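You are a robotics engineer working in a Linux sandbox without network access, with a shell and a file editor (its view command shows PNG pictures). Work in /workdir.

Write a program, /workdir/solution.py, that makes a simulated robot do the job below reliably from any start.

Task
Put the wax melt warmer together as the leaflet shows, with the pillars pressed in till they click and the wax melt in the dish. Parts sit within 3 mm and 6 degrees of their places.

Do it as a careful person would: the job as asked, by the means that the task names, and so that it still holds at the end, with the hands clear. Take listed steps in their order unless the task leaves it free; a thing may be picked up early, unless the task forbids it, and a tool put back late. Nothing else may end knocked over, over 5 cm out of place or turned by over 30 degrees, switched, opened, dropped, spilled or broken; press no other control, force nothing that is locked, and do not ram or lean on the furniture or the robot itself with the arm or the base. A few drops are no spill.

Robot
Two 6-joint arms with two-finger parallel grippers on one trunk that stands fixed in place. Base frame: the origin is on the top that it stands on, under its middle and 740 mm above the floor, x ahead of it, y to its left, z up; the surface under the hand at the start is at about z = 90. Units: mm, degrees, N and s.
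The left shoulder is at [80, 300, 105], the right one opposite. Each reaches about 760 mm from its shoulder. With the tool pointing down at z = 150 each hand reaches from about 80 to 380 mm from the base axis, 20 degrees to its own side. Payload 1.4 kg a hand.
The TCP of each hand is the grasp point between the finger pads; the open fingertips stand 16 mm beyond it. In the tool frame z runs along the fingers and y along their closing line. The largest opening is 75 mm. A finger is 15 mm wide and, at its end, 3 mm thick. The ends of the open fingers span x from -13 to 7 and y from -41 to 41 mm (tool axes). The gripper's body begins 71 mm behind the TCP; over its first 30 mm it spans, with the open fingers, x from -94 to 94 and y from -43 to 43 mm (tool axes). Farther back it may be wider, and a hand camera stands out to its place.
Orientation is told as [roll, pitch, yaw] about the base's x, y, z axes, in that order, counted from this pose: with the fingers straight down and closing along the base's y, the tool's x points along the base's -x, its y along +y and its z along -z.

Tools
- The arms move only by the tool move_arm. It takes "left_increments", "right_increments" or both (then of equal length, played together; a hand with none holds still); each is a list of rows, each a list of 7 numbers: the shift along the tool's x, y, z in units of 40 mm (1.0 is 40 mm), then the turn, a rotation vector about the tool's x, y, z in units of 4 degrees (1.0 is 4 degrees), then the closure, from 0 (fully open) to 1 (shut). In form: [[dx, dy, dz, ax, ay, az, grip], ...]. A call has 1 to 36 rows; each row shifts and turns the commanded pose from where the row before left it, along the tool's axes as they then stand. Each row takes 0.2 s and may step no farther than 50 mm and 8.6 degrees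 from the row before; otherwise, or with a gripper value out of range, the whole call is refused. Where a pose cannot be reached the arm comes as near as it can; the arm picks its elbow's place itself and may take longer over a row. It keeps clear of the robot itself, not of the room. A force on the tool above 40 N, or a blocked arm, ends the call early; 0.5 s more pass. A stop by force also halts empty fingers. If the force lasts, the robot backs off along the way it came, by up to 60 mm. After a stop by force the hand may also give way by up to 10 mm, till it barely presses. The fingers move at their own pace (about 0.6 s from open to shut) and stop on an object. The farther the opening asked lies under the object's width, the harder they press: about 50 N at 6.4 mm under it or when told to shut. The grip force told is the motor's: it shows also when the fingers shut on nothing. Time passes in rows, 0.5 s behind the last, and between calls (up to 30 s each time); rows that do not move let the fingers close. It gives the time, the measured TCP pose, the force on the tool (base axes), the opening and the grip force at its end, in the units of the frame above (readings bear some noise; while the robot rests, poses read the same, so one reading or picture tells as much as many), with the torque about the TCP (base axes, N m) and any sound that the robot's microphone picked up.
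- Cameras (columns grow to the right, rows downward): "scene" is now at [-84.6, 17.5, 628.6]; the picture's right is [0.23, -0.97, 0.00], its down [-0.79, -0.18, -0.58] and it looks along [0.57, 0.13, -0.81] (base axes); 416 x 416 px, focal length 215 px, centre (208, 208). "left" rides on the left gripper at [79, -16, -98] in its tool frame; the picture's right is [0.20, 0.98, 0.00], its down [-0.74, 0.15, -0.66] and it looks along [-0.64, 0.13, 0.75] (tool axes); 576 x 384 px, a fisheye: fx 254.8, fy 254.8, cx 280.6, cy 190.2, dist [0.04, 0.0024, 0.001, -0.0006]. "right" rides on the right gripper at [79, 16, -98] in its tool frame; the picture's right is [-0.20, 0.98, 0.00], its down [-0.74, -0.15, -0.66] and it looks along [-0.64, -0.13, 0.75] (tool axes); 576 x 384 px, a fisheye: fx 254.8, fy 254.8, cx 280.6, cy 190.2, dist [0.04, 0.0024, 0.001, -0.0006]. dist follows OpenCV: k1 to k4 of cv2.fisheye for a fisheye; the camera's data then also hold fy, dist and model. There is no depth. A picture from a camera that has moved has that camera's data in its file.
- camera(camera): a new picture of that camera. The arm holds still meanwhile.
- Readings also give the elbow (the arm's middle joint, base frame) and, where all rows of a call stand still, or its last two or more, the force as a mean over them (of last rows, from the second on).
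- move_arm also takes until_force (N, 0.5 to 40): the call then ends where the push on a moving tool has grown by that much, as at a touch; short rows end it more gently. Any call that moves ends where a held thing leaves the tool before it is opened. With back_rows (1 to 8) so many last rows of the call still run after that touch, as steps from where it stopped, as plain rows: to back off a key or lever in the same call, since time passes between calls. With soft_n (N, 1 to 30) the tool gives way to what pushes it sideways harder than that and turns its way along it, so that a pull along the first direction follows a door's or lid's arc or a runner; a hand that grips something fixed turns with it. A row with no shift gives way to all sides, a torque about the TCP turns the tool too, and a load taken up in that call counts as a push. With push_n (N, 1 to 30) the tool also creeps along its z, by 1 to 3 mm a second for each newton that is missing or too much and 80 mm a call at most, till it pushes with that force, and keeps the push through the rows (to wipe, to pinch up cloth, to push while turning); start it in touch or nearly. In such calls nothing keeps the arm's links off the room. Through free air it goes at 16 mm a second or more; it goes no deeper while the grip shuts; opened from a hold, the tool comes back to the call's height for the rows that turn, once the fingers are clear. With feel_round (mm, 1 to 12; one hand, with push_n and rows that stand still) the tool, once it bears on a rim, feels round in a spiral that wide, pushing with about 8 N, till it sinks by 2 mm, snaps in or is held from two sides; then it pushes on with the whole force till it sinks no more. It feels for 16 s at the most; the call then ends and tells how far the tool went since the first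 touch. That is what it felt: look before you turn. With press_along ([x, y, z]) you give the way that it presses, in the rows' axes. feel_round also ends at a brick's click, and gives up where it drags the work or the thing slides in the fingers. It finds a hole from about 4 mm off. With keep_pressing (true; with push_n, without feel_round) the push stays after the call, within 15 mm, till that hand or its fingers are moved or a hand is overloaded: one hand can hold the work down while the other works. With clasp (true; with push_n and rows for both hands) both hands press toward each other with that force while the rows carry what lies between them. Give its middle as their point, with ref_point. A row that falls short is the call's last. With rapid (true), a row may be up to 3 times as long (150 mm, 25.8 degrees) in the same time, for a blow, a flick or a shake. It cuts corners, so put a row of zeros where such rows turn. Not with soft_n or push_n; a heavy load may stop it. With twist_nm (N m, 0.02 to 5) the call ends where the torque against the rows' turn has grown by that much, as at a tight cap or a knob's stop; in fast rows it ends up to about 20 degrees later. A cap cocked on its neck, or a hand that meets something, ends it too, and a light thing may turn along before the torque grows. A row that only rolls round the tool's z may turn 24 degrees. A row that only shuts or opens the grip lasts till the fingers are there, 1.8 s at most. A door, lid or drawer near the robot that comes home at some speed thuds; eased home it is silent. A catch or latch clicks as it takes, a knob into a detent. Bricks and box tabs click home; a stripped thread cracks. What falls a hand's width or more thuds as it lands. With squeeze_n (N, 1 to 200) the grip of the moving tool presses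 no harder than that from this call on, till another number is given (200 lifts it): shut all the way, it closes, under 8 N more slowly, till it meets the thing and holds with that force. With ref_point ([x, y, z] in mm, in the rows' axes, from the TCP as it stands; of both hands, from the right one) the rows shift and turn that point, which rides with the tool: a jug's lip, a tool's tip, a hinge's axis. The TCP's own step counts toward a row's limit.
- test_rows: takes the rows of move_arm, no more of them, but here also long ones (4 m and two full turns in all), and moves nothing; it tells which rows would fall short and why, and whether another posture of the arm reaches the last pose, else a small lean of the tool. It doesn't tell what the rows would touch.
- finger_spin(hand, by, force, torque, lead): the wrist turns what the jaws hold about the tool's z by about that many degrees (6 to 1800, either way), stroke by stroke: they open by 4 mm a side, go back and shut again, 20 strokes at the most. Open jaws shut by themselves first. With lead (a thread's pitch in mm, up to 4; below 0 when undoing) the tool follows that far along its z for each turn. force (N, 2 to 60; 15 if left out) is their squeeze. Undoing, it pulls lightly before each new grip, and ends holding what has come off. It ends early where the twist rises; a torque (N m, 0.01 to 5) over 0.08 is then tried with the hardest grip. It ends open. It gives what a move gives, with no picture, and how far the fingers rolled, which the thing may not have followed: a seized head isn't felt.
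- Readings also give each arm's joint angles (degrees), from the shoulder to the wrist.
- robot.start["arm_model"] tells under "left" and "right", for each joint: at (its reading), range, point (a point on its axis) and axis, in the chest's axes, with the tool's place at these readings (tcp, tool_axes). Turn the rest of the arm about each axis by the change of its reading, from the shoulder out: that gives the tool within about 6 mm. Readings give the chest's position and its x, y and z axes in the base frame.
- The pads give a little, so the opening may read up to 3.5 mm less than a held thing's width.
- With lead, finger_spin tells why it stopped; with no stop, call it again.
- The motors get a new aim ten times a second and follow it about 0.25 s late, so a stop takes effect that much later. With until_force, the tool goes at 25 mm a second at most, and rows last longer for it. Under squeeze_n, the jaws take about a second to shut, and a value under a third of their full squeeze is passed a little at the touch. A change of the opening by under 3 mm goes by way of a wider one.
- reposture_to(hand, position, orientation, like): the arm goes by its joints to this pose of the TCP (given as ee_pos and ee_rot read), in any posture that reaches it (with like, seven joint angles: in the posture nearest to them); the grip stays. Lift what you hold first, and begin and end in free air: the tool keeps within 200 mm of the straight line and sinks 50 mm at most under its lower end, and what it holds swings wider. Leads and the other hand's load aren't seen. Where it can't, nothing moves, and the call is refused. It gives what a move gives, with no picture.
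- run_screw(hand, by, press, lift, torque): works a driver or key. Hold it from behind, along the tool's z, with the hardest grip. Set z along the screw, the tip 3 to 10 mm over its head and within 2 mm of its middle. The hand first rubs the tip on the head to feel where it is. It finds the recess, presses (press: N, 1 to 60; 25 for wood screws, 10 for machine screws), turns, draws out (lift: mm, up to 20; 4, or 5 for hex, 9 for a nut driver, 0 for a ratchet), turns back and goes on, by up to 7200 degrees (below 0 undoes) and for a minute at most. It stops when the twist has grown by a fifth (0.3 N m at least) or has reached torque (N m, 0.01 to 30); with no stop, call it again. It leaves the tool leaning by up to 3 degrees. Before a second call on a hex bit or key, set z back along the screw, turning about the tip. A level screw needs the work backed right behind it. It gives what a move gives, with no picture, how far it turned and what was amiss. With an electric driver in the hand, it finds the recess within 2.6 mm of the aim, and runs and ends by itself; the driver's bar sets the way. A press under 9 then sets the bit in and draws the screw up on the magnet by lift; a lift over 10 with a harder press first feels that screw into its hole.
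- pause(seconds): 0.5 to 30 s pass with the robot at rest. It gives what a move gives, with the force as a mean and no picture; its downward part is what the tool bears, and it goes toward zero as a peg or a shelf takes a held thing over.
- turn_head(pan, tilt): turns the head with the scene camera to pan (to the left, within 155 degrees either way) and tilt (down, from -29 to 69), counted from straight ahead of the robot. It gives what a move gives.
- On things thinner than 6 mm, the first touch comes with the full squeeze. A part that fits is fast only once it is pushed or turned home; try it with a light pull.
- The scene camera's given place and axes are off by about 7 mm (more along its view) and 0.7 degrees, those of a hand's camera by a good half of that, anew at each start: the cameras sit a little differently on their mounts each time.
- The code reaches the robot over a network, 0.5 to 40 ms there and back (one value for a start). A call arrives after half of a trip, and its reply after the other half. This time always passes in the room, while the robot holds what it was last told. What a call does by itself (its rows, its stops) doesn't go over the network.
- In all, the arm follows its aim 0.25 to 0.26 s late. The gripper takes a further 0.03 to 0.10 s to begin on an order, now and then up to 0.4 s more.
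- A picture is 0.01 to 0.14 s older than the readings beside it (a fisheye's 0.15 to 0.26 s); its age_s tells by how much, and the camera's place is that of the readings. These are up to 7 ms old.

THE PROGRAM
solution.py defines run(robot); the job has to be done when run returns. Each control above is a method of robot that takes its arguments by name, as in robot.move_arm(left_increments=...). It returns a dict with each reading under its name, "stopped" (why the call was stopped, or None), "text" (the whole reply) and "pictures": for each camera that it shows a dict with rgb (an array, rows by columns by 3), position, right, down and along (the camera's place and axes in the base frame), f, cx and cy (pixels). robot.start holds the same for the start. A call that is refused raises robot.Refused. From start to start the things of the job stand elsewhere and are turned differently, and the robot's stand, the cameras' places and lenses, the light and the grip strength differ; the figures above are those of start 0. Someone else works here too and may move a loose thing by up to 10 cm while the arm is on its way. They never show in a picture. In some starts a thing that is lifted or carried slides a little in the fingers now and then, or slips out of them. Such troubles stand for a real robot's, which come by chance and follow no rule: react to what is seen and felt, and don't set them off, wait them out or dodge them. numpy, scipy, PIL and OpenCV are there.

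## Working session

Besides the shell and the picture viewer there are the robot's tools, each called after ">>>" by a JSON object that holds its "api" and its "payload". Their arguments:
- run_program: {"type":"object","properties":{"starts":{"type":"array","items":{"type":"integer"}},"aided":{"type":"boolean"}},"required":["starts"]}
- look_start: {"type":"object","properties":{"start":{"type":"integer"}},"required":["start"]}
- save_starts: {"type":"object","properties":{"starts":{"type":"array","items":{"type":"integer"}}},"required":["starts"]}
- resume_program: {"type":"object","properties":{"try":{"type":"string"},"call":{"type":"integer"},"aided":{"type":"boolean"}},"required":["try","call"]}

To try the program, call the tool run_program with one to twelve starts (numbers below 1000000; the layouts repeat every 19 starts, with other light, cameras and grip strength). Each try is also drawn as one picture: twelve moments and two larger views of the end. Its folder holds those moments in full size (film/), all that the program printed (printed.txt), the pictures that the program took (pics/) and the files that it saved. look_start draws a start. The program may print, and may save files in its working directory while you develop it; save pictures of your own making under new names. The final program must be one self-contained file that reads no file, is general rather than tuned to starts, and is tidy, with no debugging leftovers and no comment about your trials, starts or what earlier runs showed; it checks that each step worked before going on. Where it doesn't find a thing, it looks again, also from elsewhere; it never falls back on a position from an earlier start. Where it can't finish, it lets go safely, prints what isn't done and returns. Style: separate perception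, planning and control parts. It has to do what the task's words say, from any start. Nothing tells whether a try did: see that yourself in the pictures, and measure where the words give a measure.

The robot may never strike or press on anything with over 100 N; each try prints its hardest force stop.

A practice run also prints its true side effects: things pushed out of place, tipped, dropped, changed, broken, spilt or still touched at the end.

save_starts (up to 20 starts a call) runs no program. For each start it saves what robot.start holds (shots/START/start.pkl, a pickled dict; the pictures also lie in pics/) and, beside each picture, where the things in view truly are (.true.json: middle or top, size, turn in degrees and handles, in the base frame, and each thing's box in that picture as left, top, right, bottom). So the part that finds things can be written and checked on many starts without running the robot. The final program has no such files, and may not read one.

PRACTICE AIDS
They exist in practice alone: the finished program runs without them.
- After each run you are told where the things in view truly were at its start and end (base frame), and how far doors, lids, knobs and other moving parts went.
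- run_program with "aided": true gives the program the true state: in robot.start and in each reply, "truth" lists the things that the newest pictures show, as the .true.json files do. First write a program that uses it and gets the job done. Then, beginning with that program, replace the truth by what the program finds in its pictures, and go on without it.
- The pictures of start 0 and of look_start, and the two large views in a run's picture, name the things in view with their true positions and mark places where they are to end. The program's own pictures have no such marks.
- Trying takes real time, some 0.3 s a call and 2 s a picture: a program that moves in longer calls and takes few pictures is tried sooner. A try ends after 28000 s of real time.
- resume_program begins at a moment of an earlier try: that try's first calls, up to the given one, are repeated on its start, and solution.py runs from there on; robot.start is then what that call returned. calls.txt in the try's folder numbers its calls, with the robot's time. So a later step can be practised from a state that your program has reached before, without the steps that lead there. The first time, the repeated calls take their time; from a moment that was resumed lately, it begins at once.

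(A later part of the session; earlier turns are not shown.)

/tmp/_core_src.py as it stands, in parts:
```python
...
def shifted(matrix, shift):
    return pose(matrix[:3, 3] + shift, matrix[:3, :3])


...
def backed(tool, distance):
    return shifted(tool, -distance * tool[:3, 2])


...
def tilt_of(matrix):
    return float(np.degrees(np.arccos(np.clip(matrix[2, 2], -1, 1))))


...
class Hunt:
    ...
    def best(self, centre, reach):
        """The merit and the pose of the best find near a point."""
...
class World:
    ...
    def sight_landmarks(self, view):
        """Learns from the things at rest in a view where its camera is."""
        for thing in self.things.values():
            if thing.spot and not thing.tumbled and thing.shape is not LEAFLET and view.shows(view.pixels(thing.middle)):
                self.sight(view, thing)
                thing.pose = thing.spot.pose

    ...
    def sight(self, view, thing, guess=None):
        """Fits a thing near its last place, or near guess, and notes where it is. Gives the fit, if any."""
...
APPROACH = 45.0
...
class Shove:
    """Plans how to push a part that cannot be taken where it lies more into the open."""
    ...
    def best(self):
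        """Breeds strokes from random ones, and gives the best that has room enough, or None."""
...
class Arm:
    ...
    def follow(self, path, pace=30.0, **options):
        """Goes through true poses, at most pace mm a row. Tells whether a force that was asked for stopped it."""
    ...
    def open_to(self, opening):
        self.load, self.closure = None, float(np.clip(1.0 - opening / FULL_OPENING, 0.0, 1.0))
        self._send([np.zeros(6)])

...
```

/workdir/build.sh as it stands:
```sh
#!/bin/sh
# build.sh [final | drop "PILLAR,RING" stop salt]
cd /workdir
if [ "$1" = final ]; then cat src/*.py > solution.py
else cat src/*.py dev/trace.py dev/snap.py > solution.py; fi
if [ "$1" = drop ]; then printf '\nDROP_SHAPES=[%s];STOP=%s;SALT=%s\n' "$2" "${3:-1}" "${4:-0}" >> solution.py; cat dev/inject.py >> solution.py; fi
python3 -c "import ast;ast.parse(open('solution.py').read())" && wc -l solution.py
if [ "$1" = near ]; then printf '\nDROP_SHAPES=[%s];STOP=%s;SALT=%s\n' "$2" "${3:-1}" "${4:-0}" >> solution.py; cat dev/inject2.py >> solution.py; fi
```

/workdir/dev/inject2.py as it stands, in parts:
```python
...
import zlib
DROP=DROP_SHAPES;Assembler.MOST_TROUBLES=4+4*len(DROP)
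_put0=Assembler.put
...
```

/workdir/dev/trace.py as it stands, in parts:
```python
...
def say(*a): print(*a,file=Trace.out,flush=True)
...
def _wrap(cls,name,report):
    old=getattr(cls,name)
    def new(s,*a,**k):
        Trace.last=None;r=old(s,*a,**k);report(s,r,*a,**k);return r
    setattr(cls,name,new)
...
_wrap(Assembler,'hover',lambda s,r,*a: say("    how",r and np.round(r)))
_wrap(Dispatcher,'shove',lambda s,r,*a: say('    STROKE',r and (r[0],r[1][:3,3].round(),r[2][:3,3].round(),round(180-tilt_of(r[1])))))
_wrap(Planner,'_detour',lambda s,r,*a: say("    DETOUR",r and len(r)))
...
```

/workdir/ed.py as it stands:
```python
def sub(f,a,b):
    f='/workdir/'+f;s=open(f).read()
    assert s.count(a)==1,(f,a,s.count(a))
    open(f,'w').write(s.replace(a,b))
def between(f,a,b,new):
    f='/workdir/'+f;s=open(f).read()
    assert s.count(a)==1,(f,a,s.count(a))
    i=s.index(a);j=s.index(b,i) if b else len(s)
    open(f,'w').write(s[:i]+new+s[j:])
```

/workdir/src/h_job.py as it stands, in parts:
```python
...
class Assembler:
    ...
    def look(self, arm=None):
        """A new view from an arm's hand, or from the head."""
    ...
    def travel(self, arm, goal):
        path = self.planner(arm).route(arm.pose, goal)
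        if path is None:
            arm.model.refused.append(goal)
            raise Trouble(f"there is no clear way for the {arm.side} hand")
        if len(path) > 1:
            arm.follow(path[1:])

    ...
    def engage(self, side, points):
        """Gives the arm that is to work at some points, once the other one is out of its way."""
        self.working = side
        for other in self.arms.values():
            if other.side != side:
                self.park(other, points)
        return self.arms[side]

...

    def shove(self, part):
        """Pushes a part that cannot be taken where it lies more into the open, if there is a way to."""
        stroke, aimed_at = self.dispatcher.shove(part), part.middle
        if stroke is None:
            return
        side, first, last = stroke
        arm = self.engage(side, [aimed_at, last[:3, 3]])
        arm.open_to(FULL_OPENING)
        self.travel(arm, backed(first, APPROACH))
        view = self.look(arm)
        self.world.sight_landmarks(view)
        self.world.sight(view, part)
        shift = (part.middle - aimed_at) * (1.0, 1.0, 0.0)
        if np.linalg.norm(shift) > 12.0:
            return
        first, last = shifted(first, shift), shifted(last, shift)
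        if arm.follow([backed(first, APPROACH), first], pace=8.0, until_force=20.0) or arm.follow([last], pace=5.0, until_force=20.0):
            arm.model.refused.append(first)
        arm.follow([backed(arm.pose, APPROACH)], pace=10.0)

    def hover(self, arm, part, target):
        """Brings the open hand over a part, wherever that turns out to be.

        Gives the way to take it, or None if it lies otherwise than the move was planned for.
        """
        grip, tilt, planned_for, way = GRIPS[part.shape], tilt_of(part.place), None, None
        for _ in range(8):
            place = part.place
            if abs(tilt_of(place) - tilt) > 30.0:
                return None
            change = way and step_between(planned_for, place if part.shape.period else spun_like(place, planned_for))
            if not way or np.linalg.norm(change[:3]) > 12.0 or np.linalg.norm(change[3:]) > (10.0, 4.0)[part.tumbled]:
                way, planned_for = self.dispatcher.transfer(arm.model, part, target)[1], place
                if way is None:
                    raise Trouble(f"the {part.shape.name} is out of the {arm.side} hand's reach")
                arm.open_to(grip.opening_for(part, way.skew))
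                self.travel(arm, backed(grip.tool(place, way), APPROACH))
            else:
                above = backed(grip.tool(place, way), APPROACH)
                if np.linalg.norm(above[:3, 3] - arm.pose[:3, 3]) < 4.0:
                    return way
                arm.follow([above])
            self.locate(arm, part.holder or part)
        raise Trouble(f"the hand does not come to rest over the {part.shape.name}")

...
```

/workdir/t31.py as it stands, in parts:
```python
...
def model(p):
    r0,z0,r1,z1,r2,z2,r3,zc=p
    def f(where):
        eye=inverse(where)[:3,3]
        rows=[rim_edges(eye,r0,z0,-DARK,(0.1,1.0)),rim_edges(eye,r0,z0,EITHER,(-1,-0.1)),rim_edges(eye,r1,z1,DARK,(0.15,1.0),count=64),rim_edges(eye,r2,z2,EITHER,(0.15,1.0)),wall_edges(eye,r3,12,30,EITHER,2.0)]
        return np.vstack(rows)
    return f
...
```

```bash
cd /workdir && export OMP_NUM_THREADS=1 && cat > /tmp/e.py <<'EOF'
exec(open('/workdir/ed.py').read())
between('src/h_job.py','    def shove(self, part):','    def hover(self','''    def shove(self, part):
        """Pushes a part that cannot be taken where it lies more into the open, if there is a way to."""
        stroke, aimed_at = Shove(self.dispatcher, part).best(), part.middle
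        if stroke is None:
            return
        arm = self.engage(stroke.side, [aimed_at, stroke.last[:3, 3]])
        arm.open_to(stroke.opening)
        self.travel(arm, backed(stroke.first, APPROACH))
        view = self.look(arm)
        self.world.sight_landmarks(view)
        self.world.sight(view, part)
        shift = (part.middle - aimed_at) * (1.0, 1.0, 0.0)
        if np.linalg.norm(shift) > 12.0:
            return
        first, last = shifted(stroke.first, shift), shifted(stroke.last, shift)
        if (arm.follow([backed(first, APPROACH), first], pace=8.0, until_force=20.0)
                or arm.follow([last], pace=5.0, until_force=20.0)):
            arm.model.refused.append(first)
        arm.follow([backed(arm.pose, APPROACH)], pace=10.0)

''')
sub('dev/trace.py',"""_wrap(Dispatcher,'shove',lambda s,r,*a: say('    STROKE',r and (r[0],r[1][:3,3].round(),r[2][:3,3].round(),round(180-tilt_of(r[1])))))""",
"""_wrap(Shove,'best',lambda s,r,*a: say('    STROKE',r and (round(r.cost,1),round(r.room,1),r.side,round(r.opening),r.first[:3,3].round(),r.last[:3,3].round(),round(180-tilt_of(r.first)))))""")
sub('dev/inject2.py',"Assembler.MOST_TROUBLES=4+4*len(DROP)","Assembler.MOST_TROUBLES=2+3*len(DROP)")
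EOF
python3 /tmp/e.py && ./build.sh near "PILLAR" 0 0; ls runs | tail -15; cat t50.py; cat dev/snap.py
```

```text
2648 solution.py
027_start282
028_start283
028_start284
028_start285
028_start286
028_start287
028_start288
028_start289
028_start290
029_start291
029_start292
029_start293
029_start294
029_start295
029_start297
from t49 import *
def tell(s): return s and f"c{s.cost:.0f} room{s.room:.1f} {s.side} o{s.opening:.0f} lean{180-tilt_of(s.first):.0f} len{np.linalg.norm((s.last-s.first)[:3,3]):.0f} edge{abs(unit((s.last-s.first)[:3,3])@s.first[:3,0]):.1f}"
if __name__=='__main__':
  for d,W,M,D,part in stuck():
    t=time.time();print(d,tell(Shove(D,part).best()),f'{time.time()-t:.0f}s',flush=True)
Trace.snaps=[]
def _snapshot(job,tag):
    th=lambda t:(t.shape.name,t.pose.copy(),t.tumbled,t.seated,True,[th(m) for m in t.members])
    Trace.snaps.append(dict(tag=tag,call=len(Trace.calls)-1,things=[th(t) for t in job.world.things.values()],working=job.working,
        arms={s:dict(mount=a.model.told_mount,values=a.model.values.copy(),refused=list(a.model.refused),told=a.told,opening=a.opening,load=a.load and (a.load.shape.name,a.load.pose)) for s,a in job.arms.items()}))
_nm3=Assembler.next_move
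def _snap_next(s): _snapshot(s,'move');return _nm3(s)
Assembler.next_move=_snap_next
_lk3=Assembler.look
def _snap_look(s,arm=None):
    v=_lk3(s,arm);_snapshot(s,'look');Trace.snaps[-1]['view']=(v.pose,[(x.normals,x.offsets) for x in v.blockers],v.joints,arm and arm.side);return v
Assembler.look=_snap_look
```

```bash
cd /workdir && ./build.sh near "PILLAR,DISH,MELT" 0 0; tail -3 runs/029_start291/printed.txt; grep -n "INJECT" runs/029*/dev.txt
```

```text
2648 solution.py
Trouble: the wax melt or its place is out of reach.
Trouble: the wax melt or its place is out of reach.
Not put in place: wax melt.
runs/029_start291/dev.txt:126:INJECT none
runs/029_start291/dev.txt:278:INJECT brass pillar 5.0 86 [ 506.91 -159.69   50.81]
runs/029_start291/dev.txt:529:INJECT none
runs/029_start291/dev.txt:674:INJECT wax melt 95.0 324 [ 565.65 -276.43  105.37]
runs/029_start292/dev.txt:97:INJECT none
runs/029_start292/dev.txt:153:INJECT brass pillar 5.0 113 [297.86 296.59  53.41]
runs/029_start292/dev.txt:474:INJECT none
runs/029_start292/dev.txt:516:INJECT wax melt 65.0 329 [386.08 193.37  75.39]
runs/029_start293/dev.txt:96:INJECT none
runs/029_start293/dev.txt:178:INJECT brass pillar 5.0 205 [314.85 400.84  54.34]
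runs/029_start293/dev.txt:450:INJECT melt dish 35.0 30 [457.97 471.9   53.46]
runs/029_start294/dev.txt:97:INJECT none
runs/029_start294/dev.txt:183:INJECT brass pillar 5.0 330 [401.68 381.68  54.7 ]
runs/029_start294/dev.txt:1266:INJECT none
runs/029_start294/dev.txt:1313:INJECT wax melt 75.0 2 [417.97 420.25  87.2 ]
runs/029_start295/dev.txt:96:INJECT none
runs/029_start295/dev.txt:177:INJECT brass pillar 5.0 193 [176.68 147.99  55.23]
runs/029_start295/dev.txt:598:INJECT melt dish 115.0 137 [177.74 226.92 132.35]
runs/029_start297/dev.txt:96:INJECT none
runs/029_start297/dev.txt:137:INJECT brass pillar 5.0 40 [368.14 355.15  53.4 ]
runs/029_start297/dev.txt:501:INJECT none
runs/029_start297/dev.txt:547:INJECT wax melt 45.0 13 [387.38 327.41  57.38]
```

>>> {"api": "run_program", "payload": {"starts": [291,292,293,295], "aided": true}}

```text
start 291: the program ran to its end; ended at 1230 s after 727 calls; force stops 0; side effects: none; picture: runs/030_start291/film.png
truly, at the start (base frame, mm): slate base middle [506.0, -217.0, 11.0], turned 83.0 degrees; tealight middle [269.0, 335.0, 8.0], turned 54.0 degrees; dish ring middle [240.0, -50.0, 5.0], turned 96.0 degrees; melt dish middle [379.0, -81.0, 16.0], turned -122.0 degrees; wax melt middle [374.0, 395.0, 10.0], turned 94.0 degrees; brass pillar middle [378.0, 211.0, 60.0], turned -63.0 degrees; brass pillar middle [399.0, 171.0, 60.0], turned -63.0 degrees; brass pillar middle [419.0, 131.0, 60.0], turned -63.0 degrees; pillar rack middle [399.0, 171.0, 11.0], turned -63.0 degrees; warmer leaflet middle [617.0, 309.0, 133.0], turned -89.0 degrees
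truly, at the end (base frame, mm): slate base middle [507.0, -217.0, 11.0], turned 85.0 degrees; tealight middle [507.0, -218.0, 25.0], turned -90.0 degrees; dish ring middle [507.0, -217.0, 105.0], turned 85.0 degrees; melt dish middle [508.0, -217.0, 114.0], turned 146.0 degrees; wax melt middle [506.0, -218.0, 123.0], turned 38.0 degrees; brass pillar middle [464.0, -213.0, 60.0], turned -110.0 degrees; brass pillar middle [525.0, -256.0, 60.0], turned 80.0 degrees; brass pillar middle [532.0, -182.0, 60.0], turned -104.0 degrees; pillar rack middle [398.0, 170.0, 11.0], turned -62.0 degrees; warmer leaflet middle [617.0, 309.0, 133.0], turned -89.0 degrees
truly, parts that move: second window handle turns from 0 (shut) to 90 (open) degrees: 0 at the start, 0 to 0 on the way, 0 at the end
Trouble: the brass pillar slipped out of the fingers.
Trouble: the melt dish slipped out of the fingers.
Trouble: the wax melt slipped out of the fingers.
Trouble: the wax melt or its place is out of reach.
Trouble: the wax melt does not go into its place.
Trouble: the wax melt slipped out of the fingers.
The warmer is put together.

start 292: the program ran to its end; ended at 1452 s after 756 calls; force stops 0; side effects: none; picture: runs/030_start292/film.png
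truly, at the start (base frame, mm): slate base middle [328.0, 232.0, 11.0], turned 142.0 degrees; tealight middle [297.0, 380.0, 8.0], turned 55.0 degrees; dish ring middle [253.0, 109.0, 5.0], turned -131.0 degrees; melt dish middle [392.0, 6.0, 16.0], turned -92.0 degrees; wax melt middle [181.0, 444.0, 10.0], turned -96.0 degrees; brass pillar middle [561.0, 348.0, 60.0], turned -135.0 degrees; brass pillar middle [529.0, 316.0, 60.0], turned -135.0 degrees; brass pillar middle [497.0, 284.0, 60.0], turned -135.0 degrees; second window handle middle [555.0, -193.0, 487.0], turned to 0.0 degrees (shut 0.0, open 90.0); pillar rack middle [529.0, 316.0, 11.0], turned -135.0 degrees
truly, at the end (base frame, mm): slate base middle [328.0, 233.0, 11.0], turned 142.0 degrees; tealight middle [328.0, 233.0, 25.0], turned 13.0 degrees; dish ring middle [329.0, 233.0, 105.0], turned -98.0 degrees; melt dish middle [329.0, 233.0, 114.0], turned -65.0 degrees; wax melt middle [394.0, 203.0, 10.0], turned 154.0 degrees; brass pillar middle [312.0, 273.0, 60.0], turned -79.0 degrees; brass pillar middle [302.0, 199.0, 60.0], turned -175.0 degrees; brass pillar middle [371.0, 227.0, 60.0], turned -177.0 degrees; second window handle middle [555.0, -193.0, 487.0], turned to 0.0 degrees (shut 0.0, open 90.0)
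truly, parts that move: second window handle turns from 0 (shut) to 90 (open) degrees: 0 at the start, 0 to 0 on the way, 0 at the end
Trouble: the brass pillar slipped out of the fingers.
Trouble: the left arm does not get there.
Trouble: the wax melt slipped out of the fingers.
Trouble: the wax melt or its place is out of reach.
Trouble: the wax melt or its place is out of reach.
Trouble: the wax melt or its place is out of reach.
Trouble: the wax melt or its place is out of reach.
Trouble: the wax melt or its place is out of reach.
Trouble: the wax melt or its place is out of reach.
Trouble: the wax melt or its place is out of reach.
Trouble: the wax melt or its place is out of reach.
Trouble: the wax melt or its place is out of reach.
Not put in place: wax melt.

start 293: the program ran to its end; ended at 1426 s after 740 calls; force stops 0; side effects: none; picture: runs/030_start293/film.png
truly, at the start (base frame, mm): slate base middle [378.0, 426.0, 11.0], turned 133.0 degrees; tealight middle [243.0, 180.0, 8.0], turned -80.0 degrees; dish ring middle [191.0, 22.0, 5.0], turned 170.0 degrees; melt dish middle [381.0, -64.0, 16.0], turned 176.0 degrees; wax melt middle [632.0, 328.0, 10.0], turned -138.0 degrees; brass pillar middle [394.0, 253.0, 60.0], turned -153.0 degrees; brass pillar middle [354.0, 232.0, 60.0], turned -153.0 degrees; brass pillar middle [314.0, 212.0, 60.0], turned -153.0 degrees; pillar rack middle [354.0, 232.0, 11.0], turned -153.0 degrees; warmer leaflet middle [635.0, 109.0, 133.0], turned -136.0 degrees; second window handle middle [555.0, -263.0, 487.0], turned to 0.0 degrees (shut 0.0, open 90.0)
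truly, at the end (base frame, mm): slate base middle [378.0, 426.0, 11.0], turned 133.0 degrees; tealight middle [377.0, 426.0, 25.0], turned 52.0 degrees; dish ring middle [378.0, 426.0, 105.0], turned -107.0 degrees; melt dish middle [377.0, 427.0, 114.0], turned -144.0 degrees; wax melt middle [444.0, 454.0, 10.0], turned -117.0 degrees; brass pillar middle [346.0, 397.0, 60.0], turned -126.0 degrees; brass pillar middle [419.0, 414.0, 60.0], turned -102.0 degrees; pillar rack middle [354.0, 232.0, 11.0], turned -153.0 degrees; second window handle middle [555.0, -263.0, 487.0], turned to 0.0 degrees (shut 0.0, open 90.0)
truly, parts that move: second window handle turns from 0 (shut) to 90 (open) degrees: 0 at the start, 0 to 0 on the way, 0 at the end
Trouble: the brass pillar slipped out of the fingers.
Trouble: the melt dish slipped out of the fingers.
Trouble: the melt dish or its place is out of reach.
Trouble: the melt dish or its place is out of reach.
Trouble: the wax melt slipped out of the fingers.
Trouble: the wax melt or its place is out of reach.
Trouble: the wax melt or its place is out of reach.
Trouble: the wax melt or its place is out of reach.
Trouble: the wax melt or its place is out of reach.
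Trouble: the wax melt or its place is out of reach.
Trouble: the wax melt or its place is out of reach.
Trouble: the wax melt or its place is out of reach.
Not put in place: wax melt.

start 295: the program ran to its end; ended at 1576 s after 780 calls; force stops 0; side effects: none; picture: runs/030_start295/film.png
truly, at the start (base frame, mm): slate base middle [241.0, 165.0, 11.0], turned -47.0 degrees; tealight middle [364.0, 277.0, 8.0], turned 108.0 degrees; dish ring middle [84.0, -88.0, 5.0], turned 49.0 degrees; melt dish middle [413.0, -61.0, 16.0], turned -86.0 degrees; wax melt middle [242.0, 376.0, 10.0], turned -78.0 degrees; brass pillar middle [474.0, 154.0, 60.0], turned -124.0 degrees; brass pillar middle [449.0, 117.0, 60.0], turned -124.0 degrees; brass pillar middle [424.0, 80.0, 60.0], turned -124.0 degrees; pillar rack middle [449.0, 117.0, 11.0], turned -124.0 degrees; warmer leaflet middle [655.0, 88.0, 133.0], turned -139.0 degrees; second window handle middle [520.0, -299.0, 487.0], turned to 0.0 degrees (shut 0.0, open 90.0)
truly, at the end (base frame, mm): slate base middle [240.0, 164.0, 11.0], turned -46.0 degrees; tealight middle [240.0, 165.0, 25.0], turned 77.0 degrees; dish ring middle [240.0, 165.0, 105.0], turned 73.0 degrees; melt dish middle [170.0, 221.0, 16.0], turned -137.0 degrees; wax melt middle [242.0, 376.0, 10.0], turned -78.0 degrees; brass pillar middle [199.0, 176.0, 60.0], turned 18.0 degrees; brass pillar middle [271.0, 194.0, 60.0], turned -125.0 degrees; brass pillar middle [250.0, 123.0, 60.0], turned -118.0 degrees; second window handle middle [520.0, -299.0, 487.0], turned to 0.0 degrees (shut 0.0, open 90.0)
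truly, parts that move: second window handle turns from 0 (shut) to 90 (open) degrees: 0 at the start, 0 to 0 on the way, 0 at the end
Trouble: the brass pillar slipped out of the fingers.
Trouble: the brass pillar slipped out of the fingers.
Trouble: the left arm does not get there.
Trouble: the dish ring slipped out of the fingers.
Trouble: the dish ring is not where it was.
Trouble: the melt dish slipped out of the fingers.
Trouble: the melt dish or its place is out of reach.
Trouble: the melt dish or its place is out of reach.
Trouble: the melt dish or its place is out of reach.
Trouble: the melt dish or its place is out of reach.
Trouble: the melt dish or its place is out of reach.
Trouble: the melt dish or its place is out of reach.
Not put in place: melt dish, wax melt.
```

```bash
cd /workdir && for s in 291 292 293 295; do echo "--- $s"; grep -n -E "INJECT|STROKE|TROUBLE|== shove|HUNT|TRUTH" runs/030_start$s/dev.txt | cut -c1-210 | tail -42; done
```

```text
--- 291
756:    TRUTH {'name': 'wax melt', 'centre': [530.0, -149.0, 10.0], 'size': [29.0, 29.0, 19.0], 'yaw': -58.0, 'tilt': 0, 'foot_top_z': [0.0, 19.0]}
793:!! TROUBLE the left hand finds no place to look from
826:    HUNT wax melt reach 200.0 at [ 550. -157.    0.]: 0.63 mid [ 527.6 -162.5   10.2] axis [ 0. -0. -1.]
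829:== shove wax melt
830:    STROKE (np.float64(20.6), 6.3, 'right', 75, array([ 587., -154.,   27.]), array([ 529., -131.,   27.]), 28)
841:!! TROUBLE the wax melt or its place is out of reach
849:    TRUTH {'name': 'wax melt', 'centre': [485.0, -147.0, 10.0], 'size': [29.0, 29.0, 19.0], 'yaw': -31.0, 'tilt': 0, 'foot_top_z': [0.0, 19.0]}
886:!! TROUBLE the left hand finds no place to look from
921:    HUNT wax melt reach 200.0 at [ 532. -162.    0.]: 0.63 mid [ 483.2 -159.7   10.5] axis [ 0.  0. -1.]
935:    TRUTH {'name': 'melt dish', 'centre': [508.0, -217.0, 115.0], 'size': [58.0, 58.0, 32.0], 'yaw': 146.0, 'tilt': 1, 'foot_top_z': [98.0, 132.0]}
941:    TRUTH {'name': 'melt dish', 'centre': [508.0, -217.0, 114.0], 'size': [58.0, 58.0, 32.0], 'yaw': 146.0, 'tilt': 0, 'foot_top_z': [98.0, 130.0]}
942:    TRUTH {'name': 'wax melt', 'centre': [485.0, -149.0, 21.0], 'size': [29.0, 29.0, 19.0], 'yaw': -28.0, 'tilt': 0, 'foot_top_z': [11.0, 30.0]}
947:    TRUTH {'name': 'wax melt', 'centre': [513.0, -217.0, 155.0], 'size': [29.0, 29.0, 19.0], 'yaw': 37.0, 'tilt': 4, 'foot_top_z': [144.0, 165.0]}
953:    TRUTH {'name': 'wax melt', 'centre': [507.0, -216.0, 142.0], 'size': [29.0, 29.0, 19.0], 'yaw': 37.0, 'tilt': 3, 'foot_top_z': [131.0, 152.0]}
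959:    TRUTH {'name': 'wax melt', 'centre': [509.0, -217.0, 143.0], 'size': [29.0, 29.0, 19.0], 'yaw': 37.0, 'tilt': 3, 'foot_top_z': [132.0, 153.0]}
965:    TRUTH {'name': 'wax melt', 'centre': [509.0, -218.0, 125.0], 'size': [29.0, 29.0, 19.0], 'yaw': 37.0, 'tilt': 3, 'foot_top_z': [114.0, 135.0]}
971:    TRUTH {'name': 'wax melt', 'centre': [510.0, -217.0, 126.0], 'size': [29.0, 29.0, 19.0], 'yaw': 37.0, 'tilt': 3, 'foot_top_z': [116.0, 137.0]}
978:    TRUTH {'name': 'wax melt', 'centre': [514.0, -216.0, 123.0], 'size': [29.0, 29.0, 19.0], 'yaw': 37.0, 'tilt': 1, 'foot_top_z': [113.0, 132.0]}
985:    TRUTH {'name': 'wax melt', 'centre': [510.0, -217.0, 153.0], 'size': [29.0, 29.0, 19.0], 'yaw': 37.0, 'tilt': 2, 'foot_top_z': [143.0, 163.0]}
991:    TRUTH {'name': 'wax melt', 'centre': [508.0, -217.0, 142.0], 'size': [29.0, 29.0, 19.0], 'yaw': 37.0, 'tilt': 3, 'foot_top_z': [132.0, 153.0]}
997:    TRUTH {'name': 'wax melt', 'centre': [508.0, -217.0, 127.0], 'size': [29.0, 29.0, 19.0], 'yaw': 37.0, 'tilt': 4, 'foot_top_z': [116.0, 138.0]}
1004:    TRUTH {'name': 'wax melt', 'centre': [511.0, -217.0, 123.0], 'size': [29.0, 29.0, 19.0], 'yaw': 37.0, 'tilt': 1, 'foot_top_z': [113.0, 132.0]}
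1011:    TRUTH {'name': 'wax melt', 'centre': [508.0, -218.0, 154.0], 'size': [29.0, 29.0, 19.0], 'yaw': 37.0, 'tilt': 1, 'foot_top_z': [144.0, 164.0]}
1017:    TRUTH {'name': 'wax melt', 'centre': [507.0, -216.0, 142.0], 'size': [29.0, 29.0, 19.0], 'yaw': 36.0, 'tilt': 2, 'foot_top_z': [132.0, 153.0]}
1023:    TRUTH {'name': 'wax melt', 'centre': [509.0, -217.0, 143.0], 'size': [29.0, 29.0, 19.0], 'yaw': 37.0, 'tilt': 3, 'foot_top_z': [133.0, 154.0]}
1029:    TRUTH {'name': 'wax melt', 'centre': [507.0, -218.0, 124.0], 'size': [29.0, 29.0, 19.0], 'yaw': 37.0, 'tilt': 2, 'foot_top_z': [114.0, 134.0]}
1036:    TRUTH {'name': 'wax melt', 'centre': [510.0, -218.0, 123.0], 'size': [29.0, 29.0, 19.0], 'yaw': 37.0, 'tilt': 1, 'foot_top_z': [113.0, 133.0]}
1046:!! TROUBLE the wax melt does not go into its place
1051:    TRUTH {'name': 'wax melt', 'centre': [256.0, -292.0, 165.0], 'size': [29.0, 29.0, 19.0], 'yaw': 31.0, 'tilt': 26, 'foot_top_z': [147.0, 182.0]}
1065:    TRUTH {'name': 'wax melt', 'centre': [181.0, -148.0, 165.0], 'size': [29.0, 29.0, 19.0], 'yaw': 80.0, 'tilt': 26, 'foot_top_z': [148.0, 182.0]}
1069:    TRUTH {'name': 'wax melt', 'centre': [252.0, -261.0, 164.0], 'size': [29.0, 29.0, 19.0], 'yaw': 41.0, 'tilt': 26, 'foot_top_z': [146.0, 181.0]}
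1091:!! TROUBLE the wax melt slipped out of the fingers
1097:    TRUTH {'name': 'wax melt', 'centre': [406.0, -234.0, 10.0], 'size': [29.0, 29.0, 19.0], 'yaw': 39.0, 'tilt': 0, 'foot_top_z': [0.0, 19.0]}
1134:!! TROUBLE the left hand finds no place to look from
1160:    HUNT wax melt reach 200.0 at [ 411. -244.    0.]: 0.66 mid [ 403.3 -245.3    9.9] axis [ 0. -0. -1.]
1179:    TRUTH {'name': 'wax melt', 'centre': [407.0, -233.0, 25.0], 'size': [29.0, 29.0, 19.0], 'yaw': 38.0, 'tilt': 0, 'foot_top_z': [16.0, 35.0]}
1184:    TRUTH {'name': 'wax melt', 'centre': [506.0, -218.0, 156.0], 'size': [29.0, 29.0, 19.0], 'yaw': 38.0, 'tilt': 6, 'foot_top_z': [144.0, 167.0]}
1190:    TRUTH {'name': 'wax melt', 'centre': [505.0, -215.0, 142.0], 'size': [29.0, 29.0, 19.0], 'yaw': 38.0, 'tilt': 7, 'foot_top_z': [130.0, 154.0]}
1196:    TRUTH {'name': 'wax melt', 'centre': [506.0, -217.0, 143.0], 'size': [29.0, 29.0, 19.0], 'yaw': 39.0, 'tilt': 7, 'foot_top_z': [132.0, 155.0]}
1202:    TRUTH {'name': 'wax melt', 'centre': [506.0, -218.0, 126.0], 'size': [29.0, 29.0, 19.0], 'yaw': 38.0, 'tilt': 7, 'foot_top_z': [115.0, 138.0]}
1208:    TRUTH {'name': 'wax melt', 'centre': [506.0, -218.0, 124.0], 'size': [29.0, 29.0, 19.0], 'yaw': 39.0, 'tilt': 6, 'foot_top_z': [112.0, 135.0]}
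1214:    TRUTH {'name': 'wax melt', 'centre': [506.0, -218.0, 123.0], 'size': [29.0, 29.0, 19.0], 'yaw': 38.0, 'tilt': 0, 'foot_top_z': [113.0, 132.0]}
--- 292
487:    TRUTH {'name': 'brass pillar', 'centre': [312.0, 273.0, 75.0], 'size': [15.0, 15.0, 98.0], 'yaw': -80.0, 'tilt': 1, 'foot_top_z': [26.0, 124.0]}
493:    TRUTH {'name': 'brass pillar', 'centre': [313.0, 273.0, 69.0], 'size': [15.0, 15.0, 98.0], 'yaw': -79.0, 'tilt': 1, 'foot_top_z': [19.0, 118.0]}
568:INJECT none
615:INJECT wax melt 55.0 336 [392.83 201.7   64.19]
619:!! TROUBLE the wax melt slipped out of the fingers
627:    TRUTH {'name': 'wax melt', 'centre': [394.0, 203.0, 10.0], 'size': [29.0, 29.0, 19.0], 'yaw': 154.0, 'tilt': 0, 'foot_top_z': [0.0, 19.0]}
699:    HUNT wax melt reach 200.0 at [392. 201.   0.]: 0.67 mid [391.7 202.7   9. ] axis [-0. -0. -1.]
702:== shove wax melt
703:    STROKE None
705:!! TROUBLE the wax melt or its place is out of reach
781:    HUNT wax melt reach 200.0 at [392. 203.   0.]: 0.66 mid [391.8 202.3   9.4] axis [-0.  0. -1.]
784:== shove wax melt
785:    STROKE None
787:!! TROUBLE the wax melt or its place is out of reach
863:    HUNT wax melt reach 200.0 at [392. 202.   0.]: 0.66 mid [391.7 201.9   9.2] axis [ 0.  0. -1.]
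866:== shove wax melt
867:    STROKE None
869:!! TROUBLE the wax melt or its place is out of reach
945:    HUNT wax melt reach 200.0 at [392. 202.   0.]: 0.66 mid [391.6 201.7   9.5] axis [ 0.  0. -1.]
948:== shove wax melt
949:    STROKE None
951:!! TROUBLE the wax melt or its place is out of reach
1027:    HUNT wax melt reach 200.0 at [392. 202.   0.]: 0.66 mid [391.1 202.4   9.2] axis [ 0.  0. -1.]
1030:== shove wax melt
1031:    STROKE None
1033:!! TROUBLE the wax melt or its place is out of reach
1109:    HUNT wax melt reach 200.0 at [391. 202.   0.]: 0.67 mid [391.3 202.1   9.3] axis [ 0.  0. -1.]
1112:== shove wax melt
1113:    STROKE None
1115:!! TROUBLE the wax melt or its place is out of reach
1191:    HUNT wax melt reach 200.0 at [391. 202.   0.]: 0.66 mid [391.6 202.3   9.2] axis [ 0.  0. -1.]
1194:== shove wax melt
1195:    STROKE None
1197:!! TROUBLE the wax melt or its place is out of reach
1273:    HUNT wax melt reach 200.0 at [392. 202.   0.]: 0.66 mid [391.6 202.1   9.4] axis [-0. -0. -1.]
1276:== shove wax melt
1277:    STROKE None
1279:!! TROUBLE the wax melt or its place is out of reach
1355:    HUNT wax melt reach 200.0 at [392. 202.   0.]: 0.66 mid [392.4 202.    8.5] axis [-0. -0. -1.]
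1358:== shove wax melt
1359:    STROKE None
1361:!! TROUBLE the wax melt or its place is out of reach
--- 293
859:!! TROUBLE the right hand finds no place to look from
860:!! TROUBLE the right hand finds no place to look from
883:    HUNT wax melt reach 200.0 at [448. 457.   0.]: 0.59 mid [446.  454.1   8.8] axis [-0.  0. -1.]
886:== shove wax melt
887:    STROKE None
889:!! TROUBLE the wax melt or its place is out of reach
927:!! TROUBLE the right hand finds no place to look from
928:!! TROUBLE the right hand finds no place to look from
951:    HUNT wax melt reach 200.0 at [446. 454.   0.]: 0.59 mid [446.4 454.3   8.7] axis [-0.  0. -1.]
954:== shove wax melt
955:    STROKE None
957:!! TROUBLE the wax melt or its place is out of reach
995:!! TROUBLE the right hand finds no place to look from
996:!! TROUBLE the right hand finds no place to look from
1019:    HUNT wax melt reach 200.0 at [446. 454.   0.]: 0.59 mid [446.3 454.6   7.8] axis [ 0.  0. -1.]
1022:== shove wax melt
1023:    STROKE None
1025:!! TROUBLE the wax melt or its place is out of reach
1063:!! TROUBLE the right hand finds no place to look from
1064:!! TROUBLE the right hand finds no place to look from
1087:    HUNT wax melt reach 200.0 at [446. 455.   0.]: 0.59 mid [445.7 454.7   8.7] axis [ 0. -0. -1.]
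1090:== shove wax melt
1091:    STROKE None
1093:!! TROUBLE the wax melt or its place is out of reach
1131:!! TROUBLE the right hand finds no place to look from
1132:!! TROUBLE the right hand finds no place to look from
1155:    HUNT wax melt reach 200.0 at [446. 455.   0.]: 0.59 mid [445.6 454.5   8.6] axis [-0.  0. -1.]
1158:== shove wax melt
1159:    STROKE None
1161:!! TROUBLE the wax melt or its place is out of reach
1199:!! TROUBLE the right hand finds no place to look from
1200:!! TROUBLE the right hand finds no place to look from
1223:    HUNT wax melt reach 200.0 at [446. 455.   0.]: 0.59 mid [446.1 454.2   8.8] axis [-0.  0. -1.]
1226:== shove wax melt
1227:    STROKE None
1229:!! TROUBLE the wax melt or its place is out of reach
1267:!! TROUBLE the right hand finds no place to look from
1268:!! TROUBLE the right hand finds no place to look from
1291:    HUNT wax melt reach 200.0 at [446. 454.   0.]: 0.59 mid [446.2 454.6   8. ] axis [-0.  0. -1.]
1294:== shove wax melt
1295:    STROKE None
1297:!! TROUBLE the wax melt or its place is out of reach
--- 295
1033:    TRUTH {'name': 'dish ring', 'centre': [242.0, 165.0, 128.0], 'size': [108.0, 108.0, 9.0], 'yaw': 74.0, 'tilt': 0, 'foot_top_z': [123.0, 133.0]}
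1039:    TRUTH {'name': 'dish ring', 'centre': [240.0, 165.0, 118.0], 'size': [108.0, 108.0, 9.0], 'yaw': 73.0, 'tilt': 0, 'foot_top_z': [113.0, 123.0]}
1045:    TRUTH {'name': 'dish ring', 'centre': [240.0, 165.0, 105.0], 'size': [108.0, 108.0, 9.0], 'yaw': 73.0, 'tilt': 0, 'foot_top_z': [100.0, 109.0]}
1073:INJECT melt dish 115.0 143 [172.82 219.09 131.22]
1077:!! TROUBLE the melt dish slipped out of the fingers
1083:    TRUTH {'name': 'melt dish', 'centre': [170.0, 221.0, 16.0], 'size': [58.0, 58.0, 32.0], 'yaw': -137.0, 'tilt': 0, 'foot_top_z': [0.0, 32.0]}
1140:!! TROUBLE the left hand finds no place to look from
1141:!! TROUBLE the left hand finds no place to look from
1162:    HUNT melt dish reach 200.0 at [173. 218.   0.]: 0.68 mid [172.4 220.1  15.3] axis [0. 0. 1.]
1165:== shove melt dish
1166:    STROKE None
1168:!! TROUBLE the melt dish or its place is out of reach
1229:!! TROUBLE the left hand finds no place to look from
1230:!! TROUBLE the left hand finds no place to look from
1249:    HUNT melt dish reach 200.0 at [172. 220.   0.]: 0.66 mid [172.  220.4  14.8] axis [0. 0. 1.]
1252:== shove melt dish
1253:    STROKE None
1255:!! TROUBLE the melt dish or its place is out of reach
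1316:!! TROUBLE the left hand finds no place to look from
1317:!! TROUBLE the left hand finds no place to look from
1338:    HUNT melt dish reach 200.0 at [172. 220.   0.]: 0.67 mid [172.  219.8  15.4] axis [0. 0. 1.]
1341:== shove melt dish
1342:    STROKE None
1344:!! TROUBLE the melt dish or its place is out of reach
1405:!! TROUBLE the left hand finds no place to look from
1406:!! TROUBLE the left hand finds no place to look from
1426:    HUNT melt dish reach 200.0 at [172. 220.   0.]: 0.68 mid [172.4 219.7  15. ] axis [0. 0. 1.]
1429:== shove melt dish
1430:    STROKE None
1432:!! TROUBLE the melt dish or its place is out of reach
1493:!! TROUBLE the left hand finds no place to look from
1494:!! TROUBLE the left hand finds no place to look from
1514:    HUNT melt dish reach 200.0 at [172. 220.   0.]: 0.68 mid [172.  220.2  15. ] axis [0. 0. 1.]
1517:== shove melt dish
1518:    STROKE None
1520:!! TROUBLE the melt dish or its place is out of reach
1581:!! TROUBLE the left hand finds no place to look from
1582:!! TROUBLE the left hand finds no place to look from
1600:    HUNT melt dish reach 200.0 at [172. 220.   0.]: 0.69 mid [172.5 219.8  14.9] axis [0. 0. 1.]
1603:== shove melt dish
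1604:    STROKE None
1606:!! TROUBLE the melt dish or its place is out of reach
```

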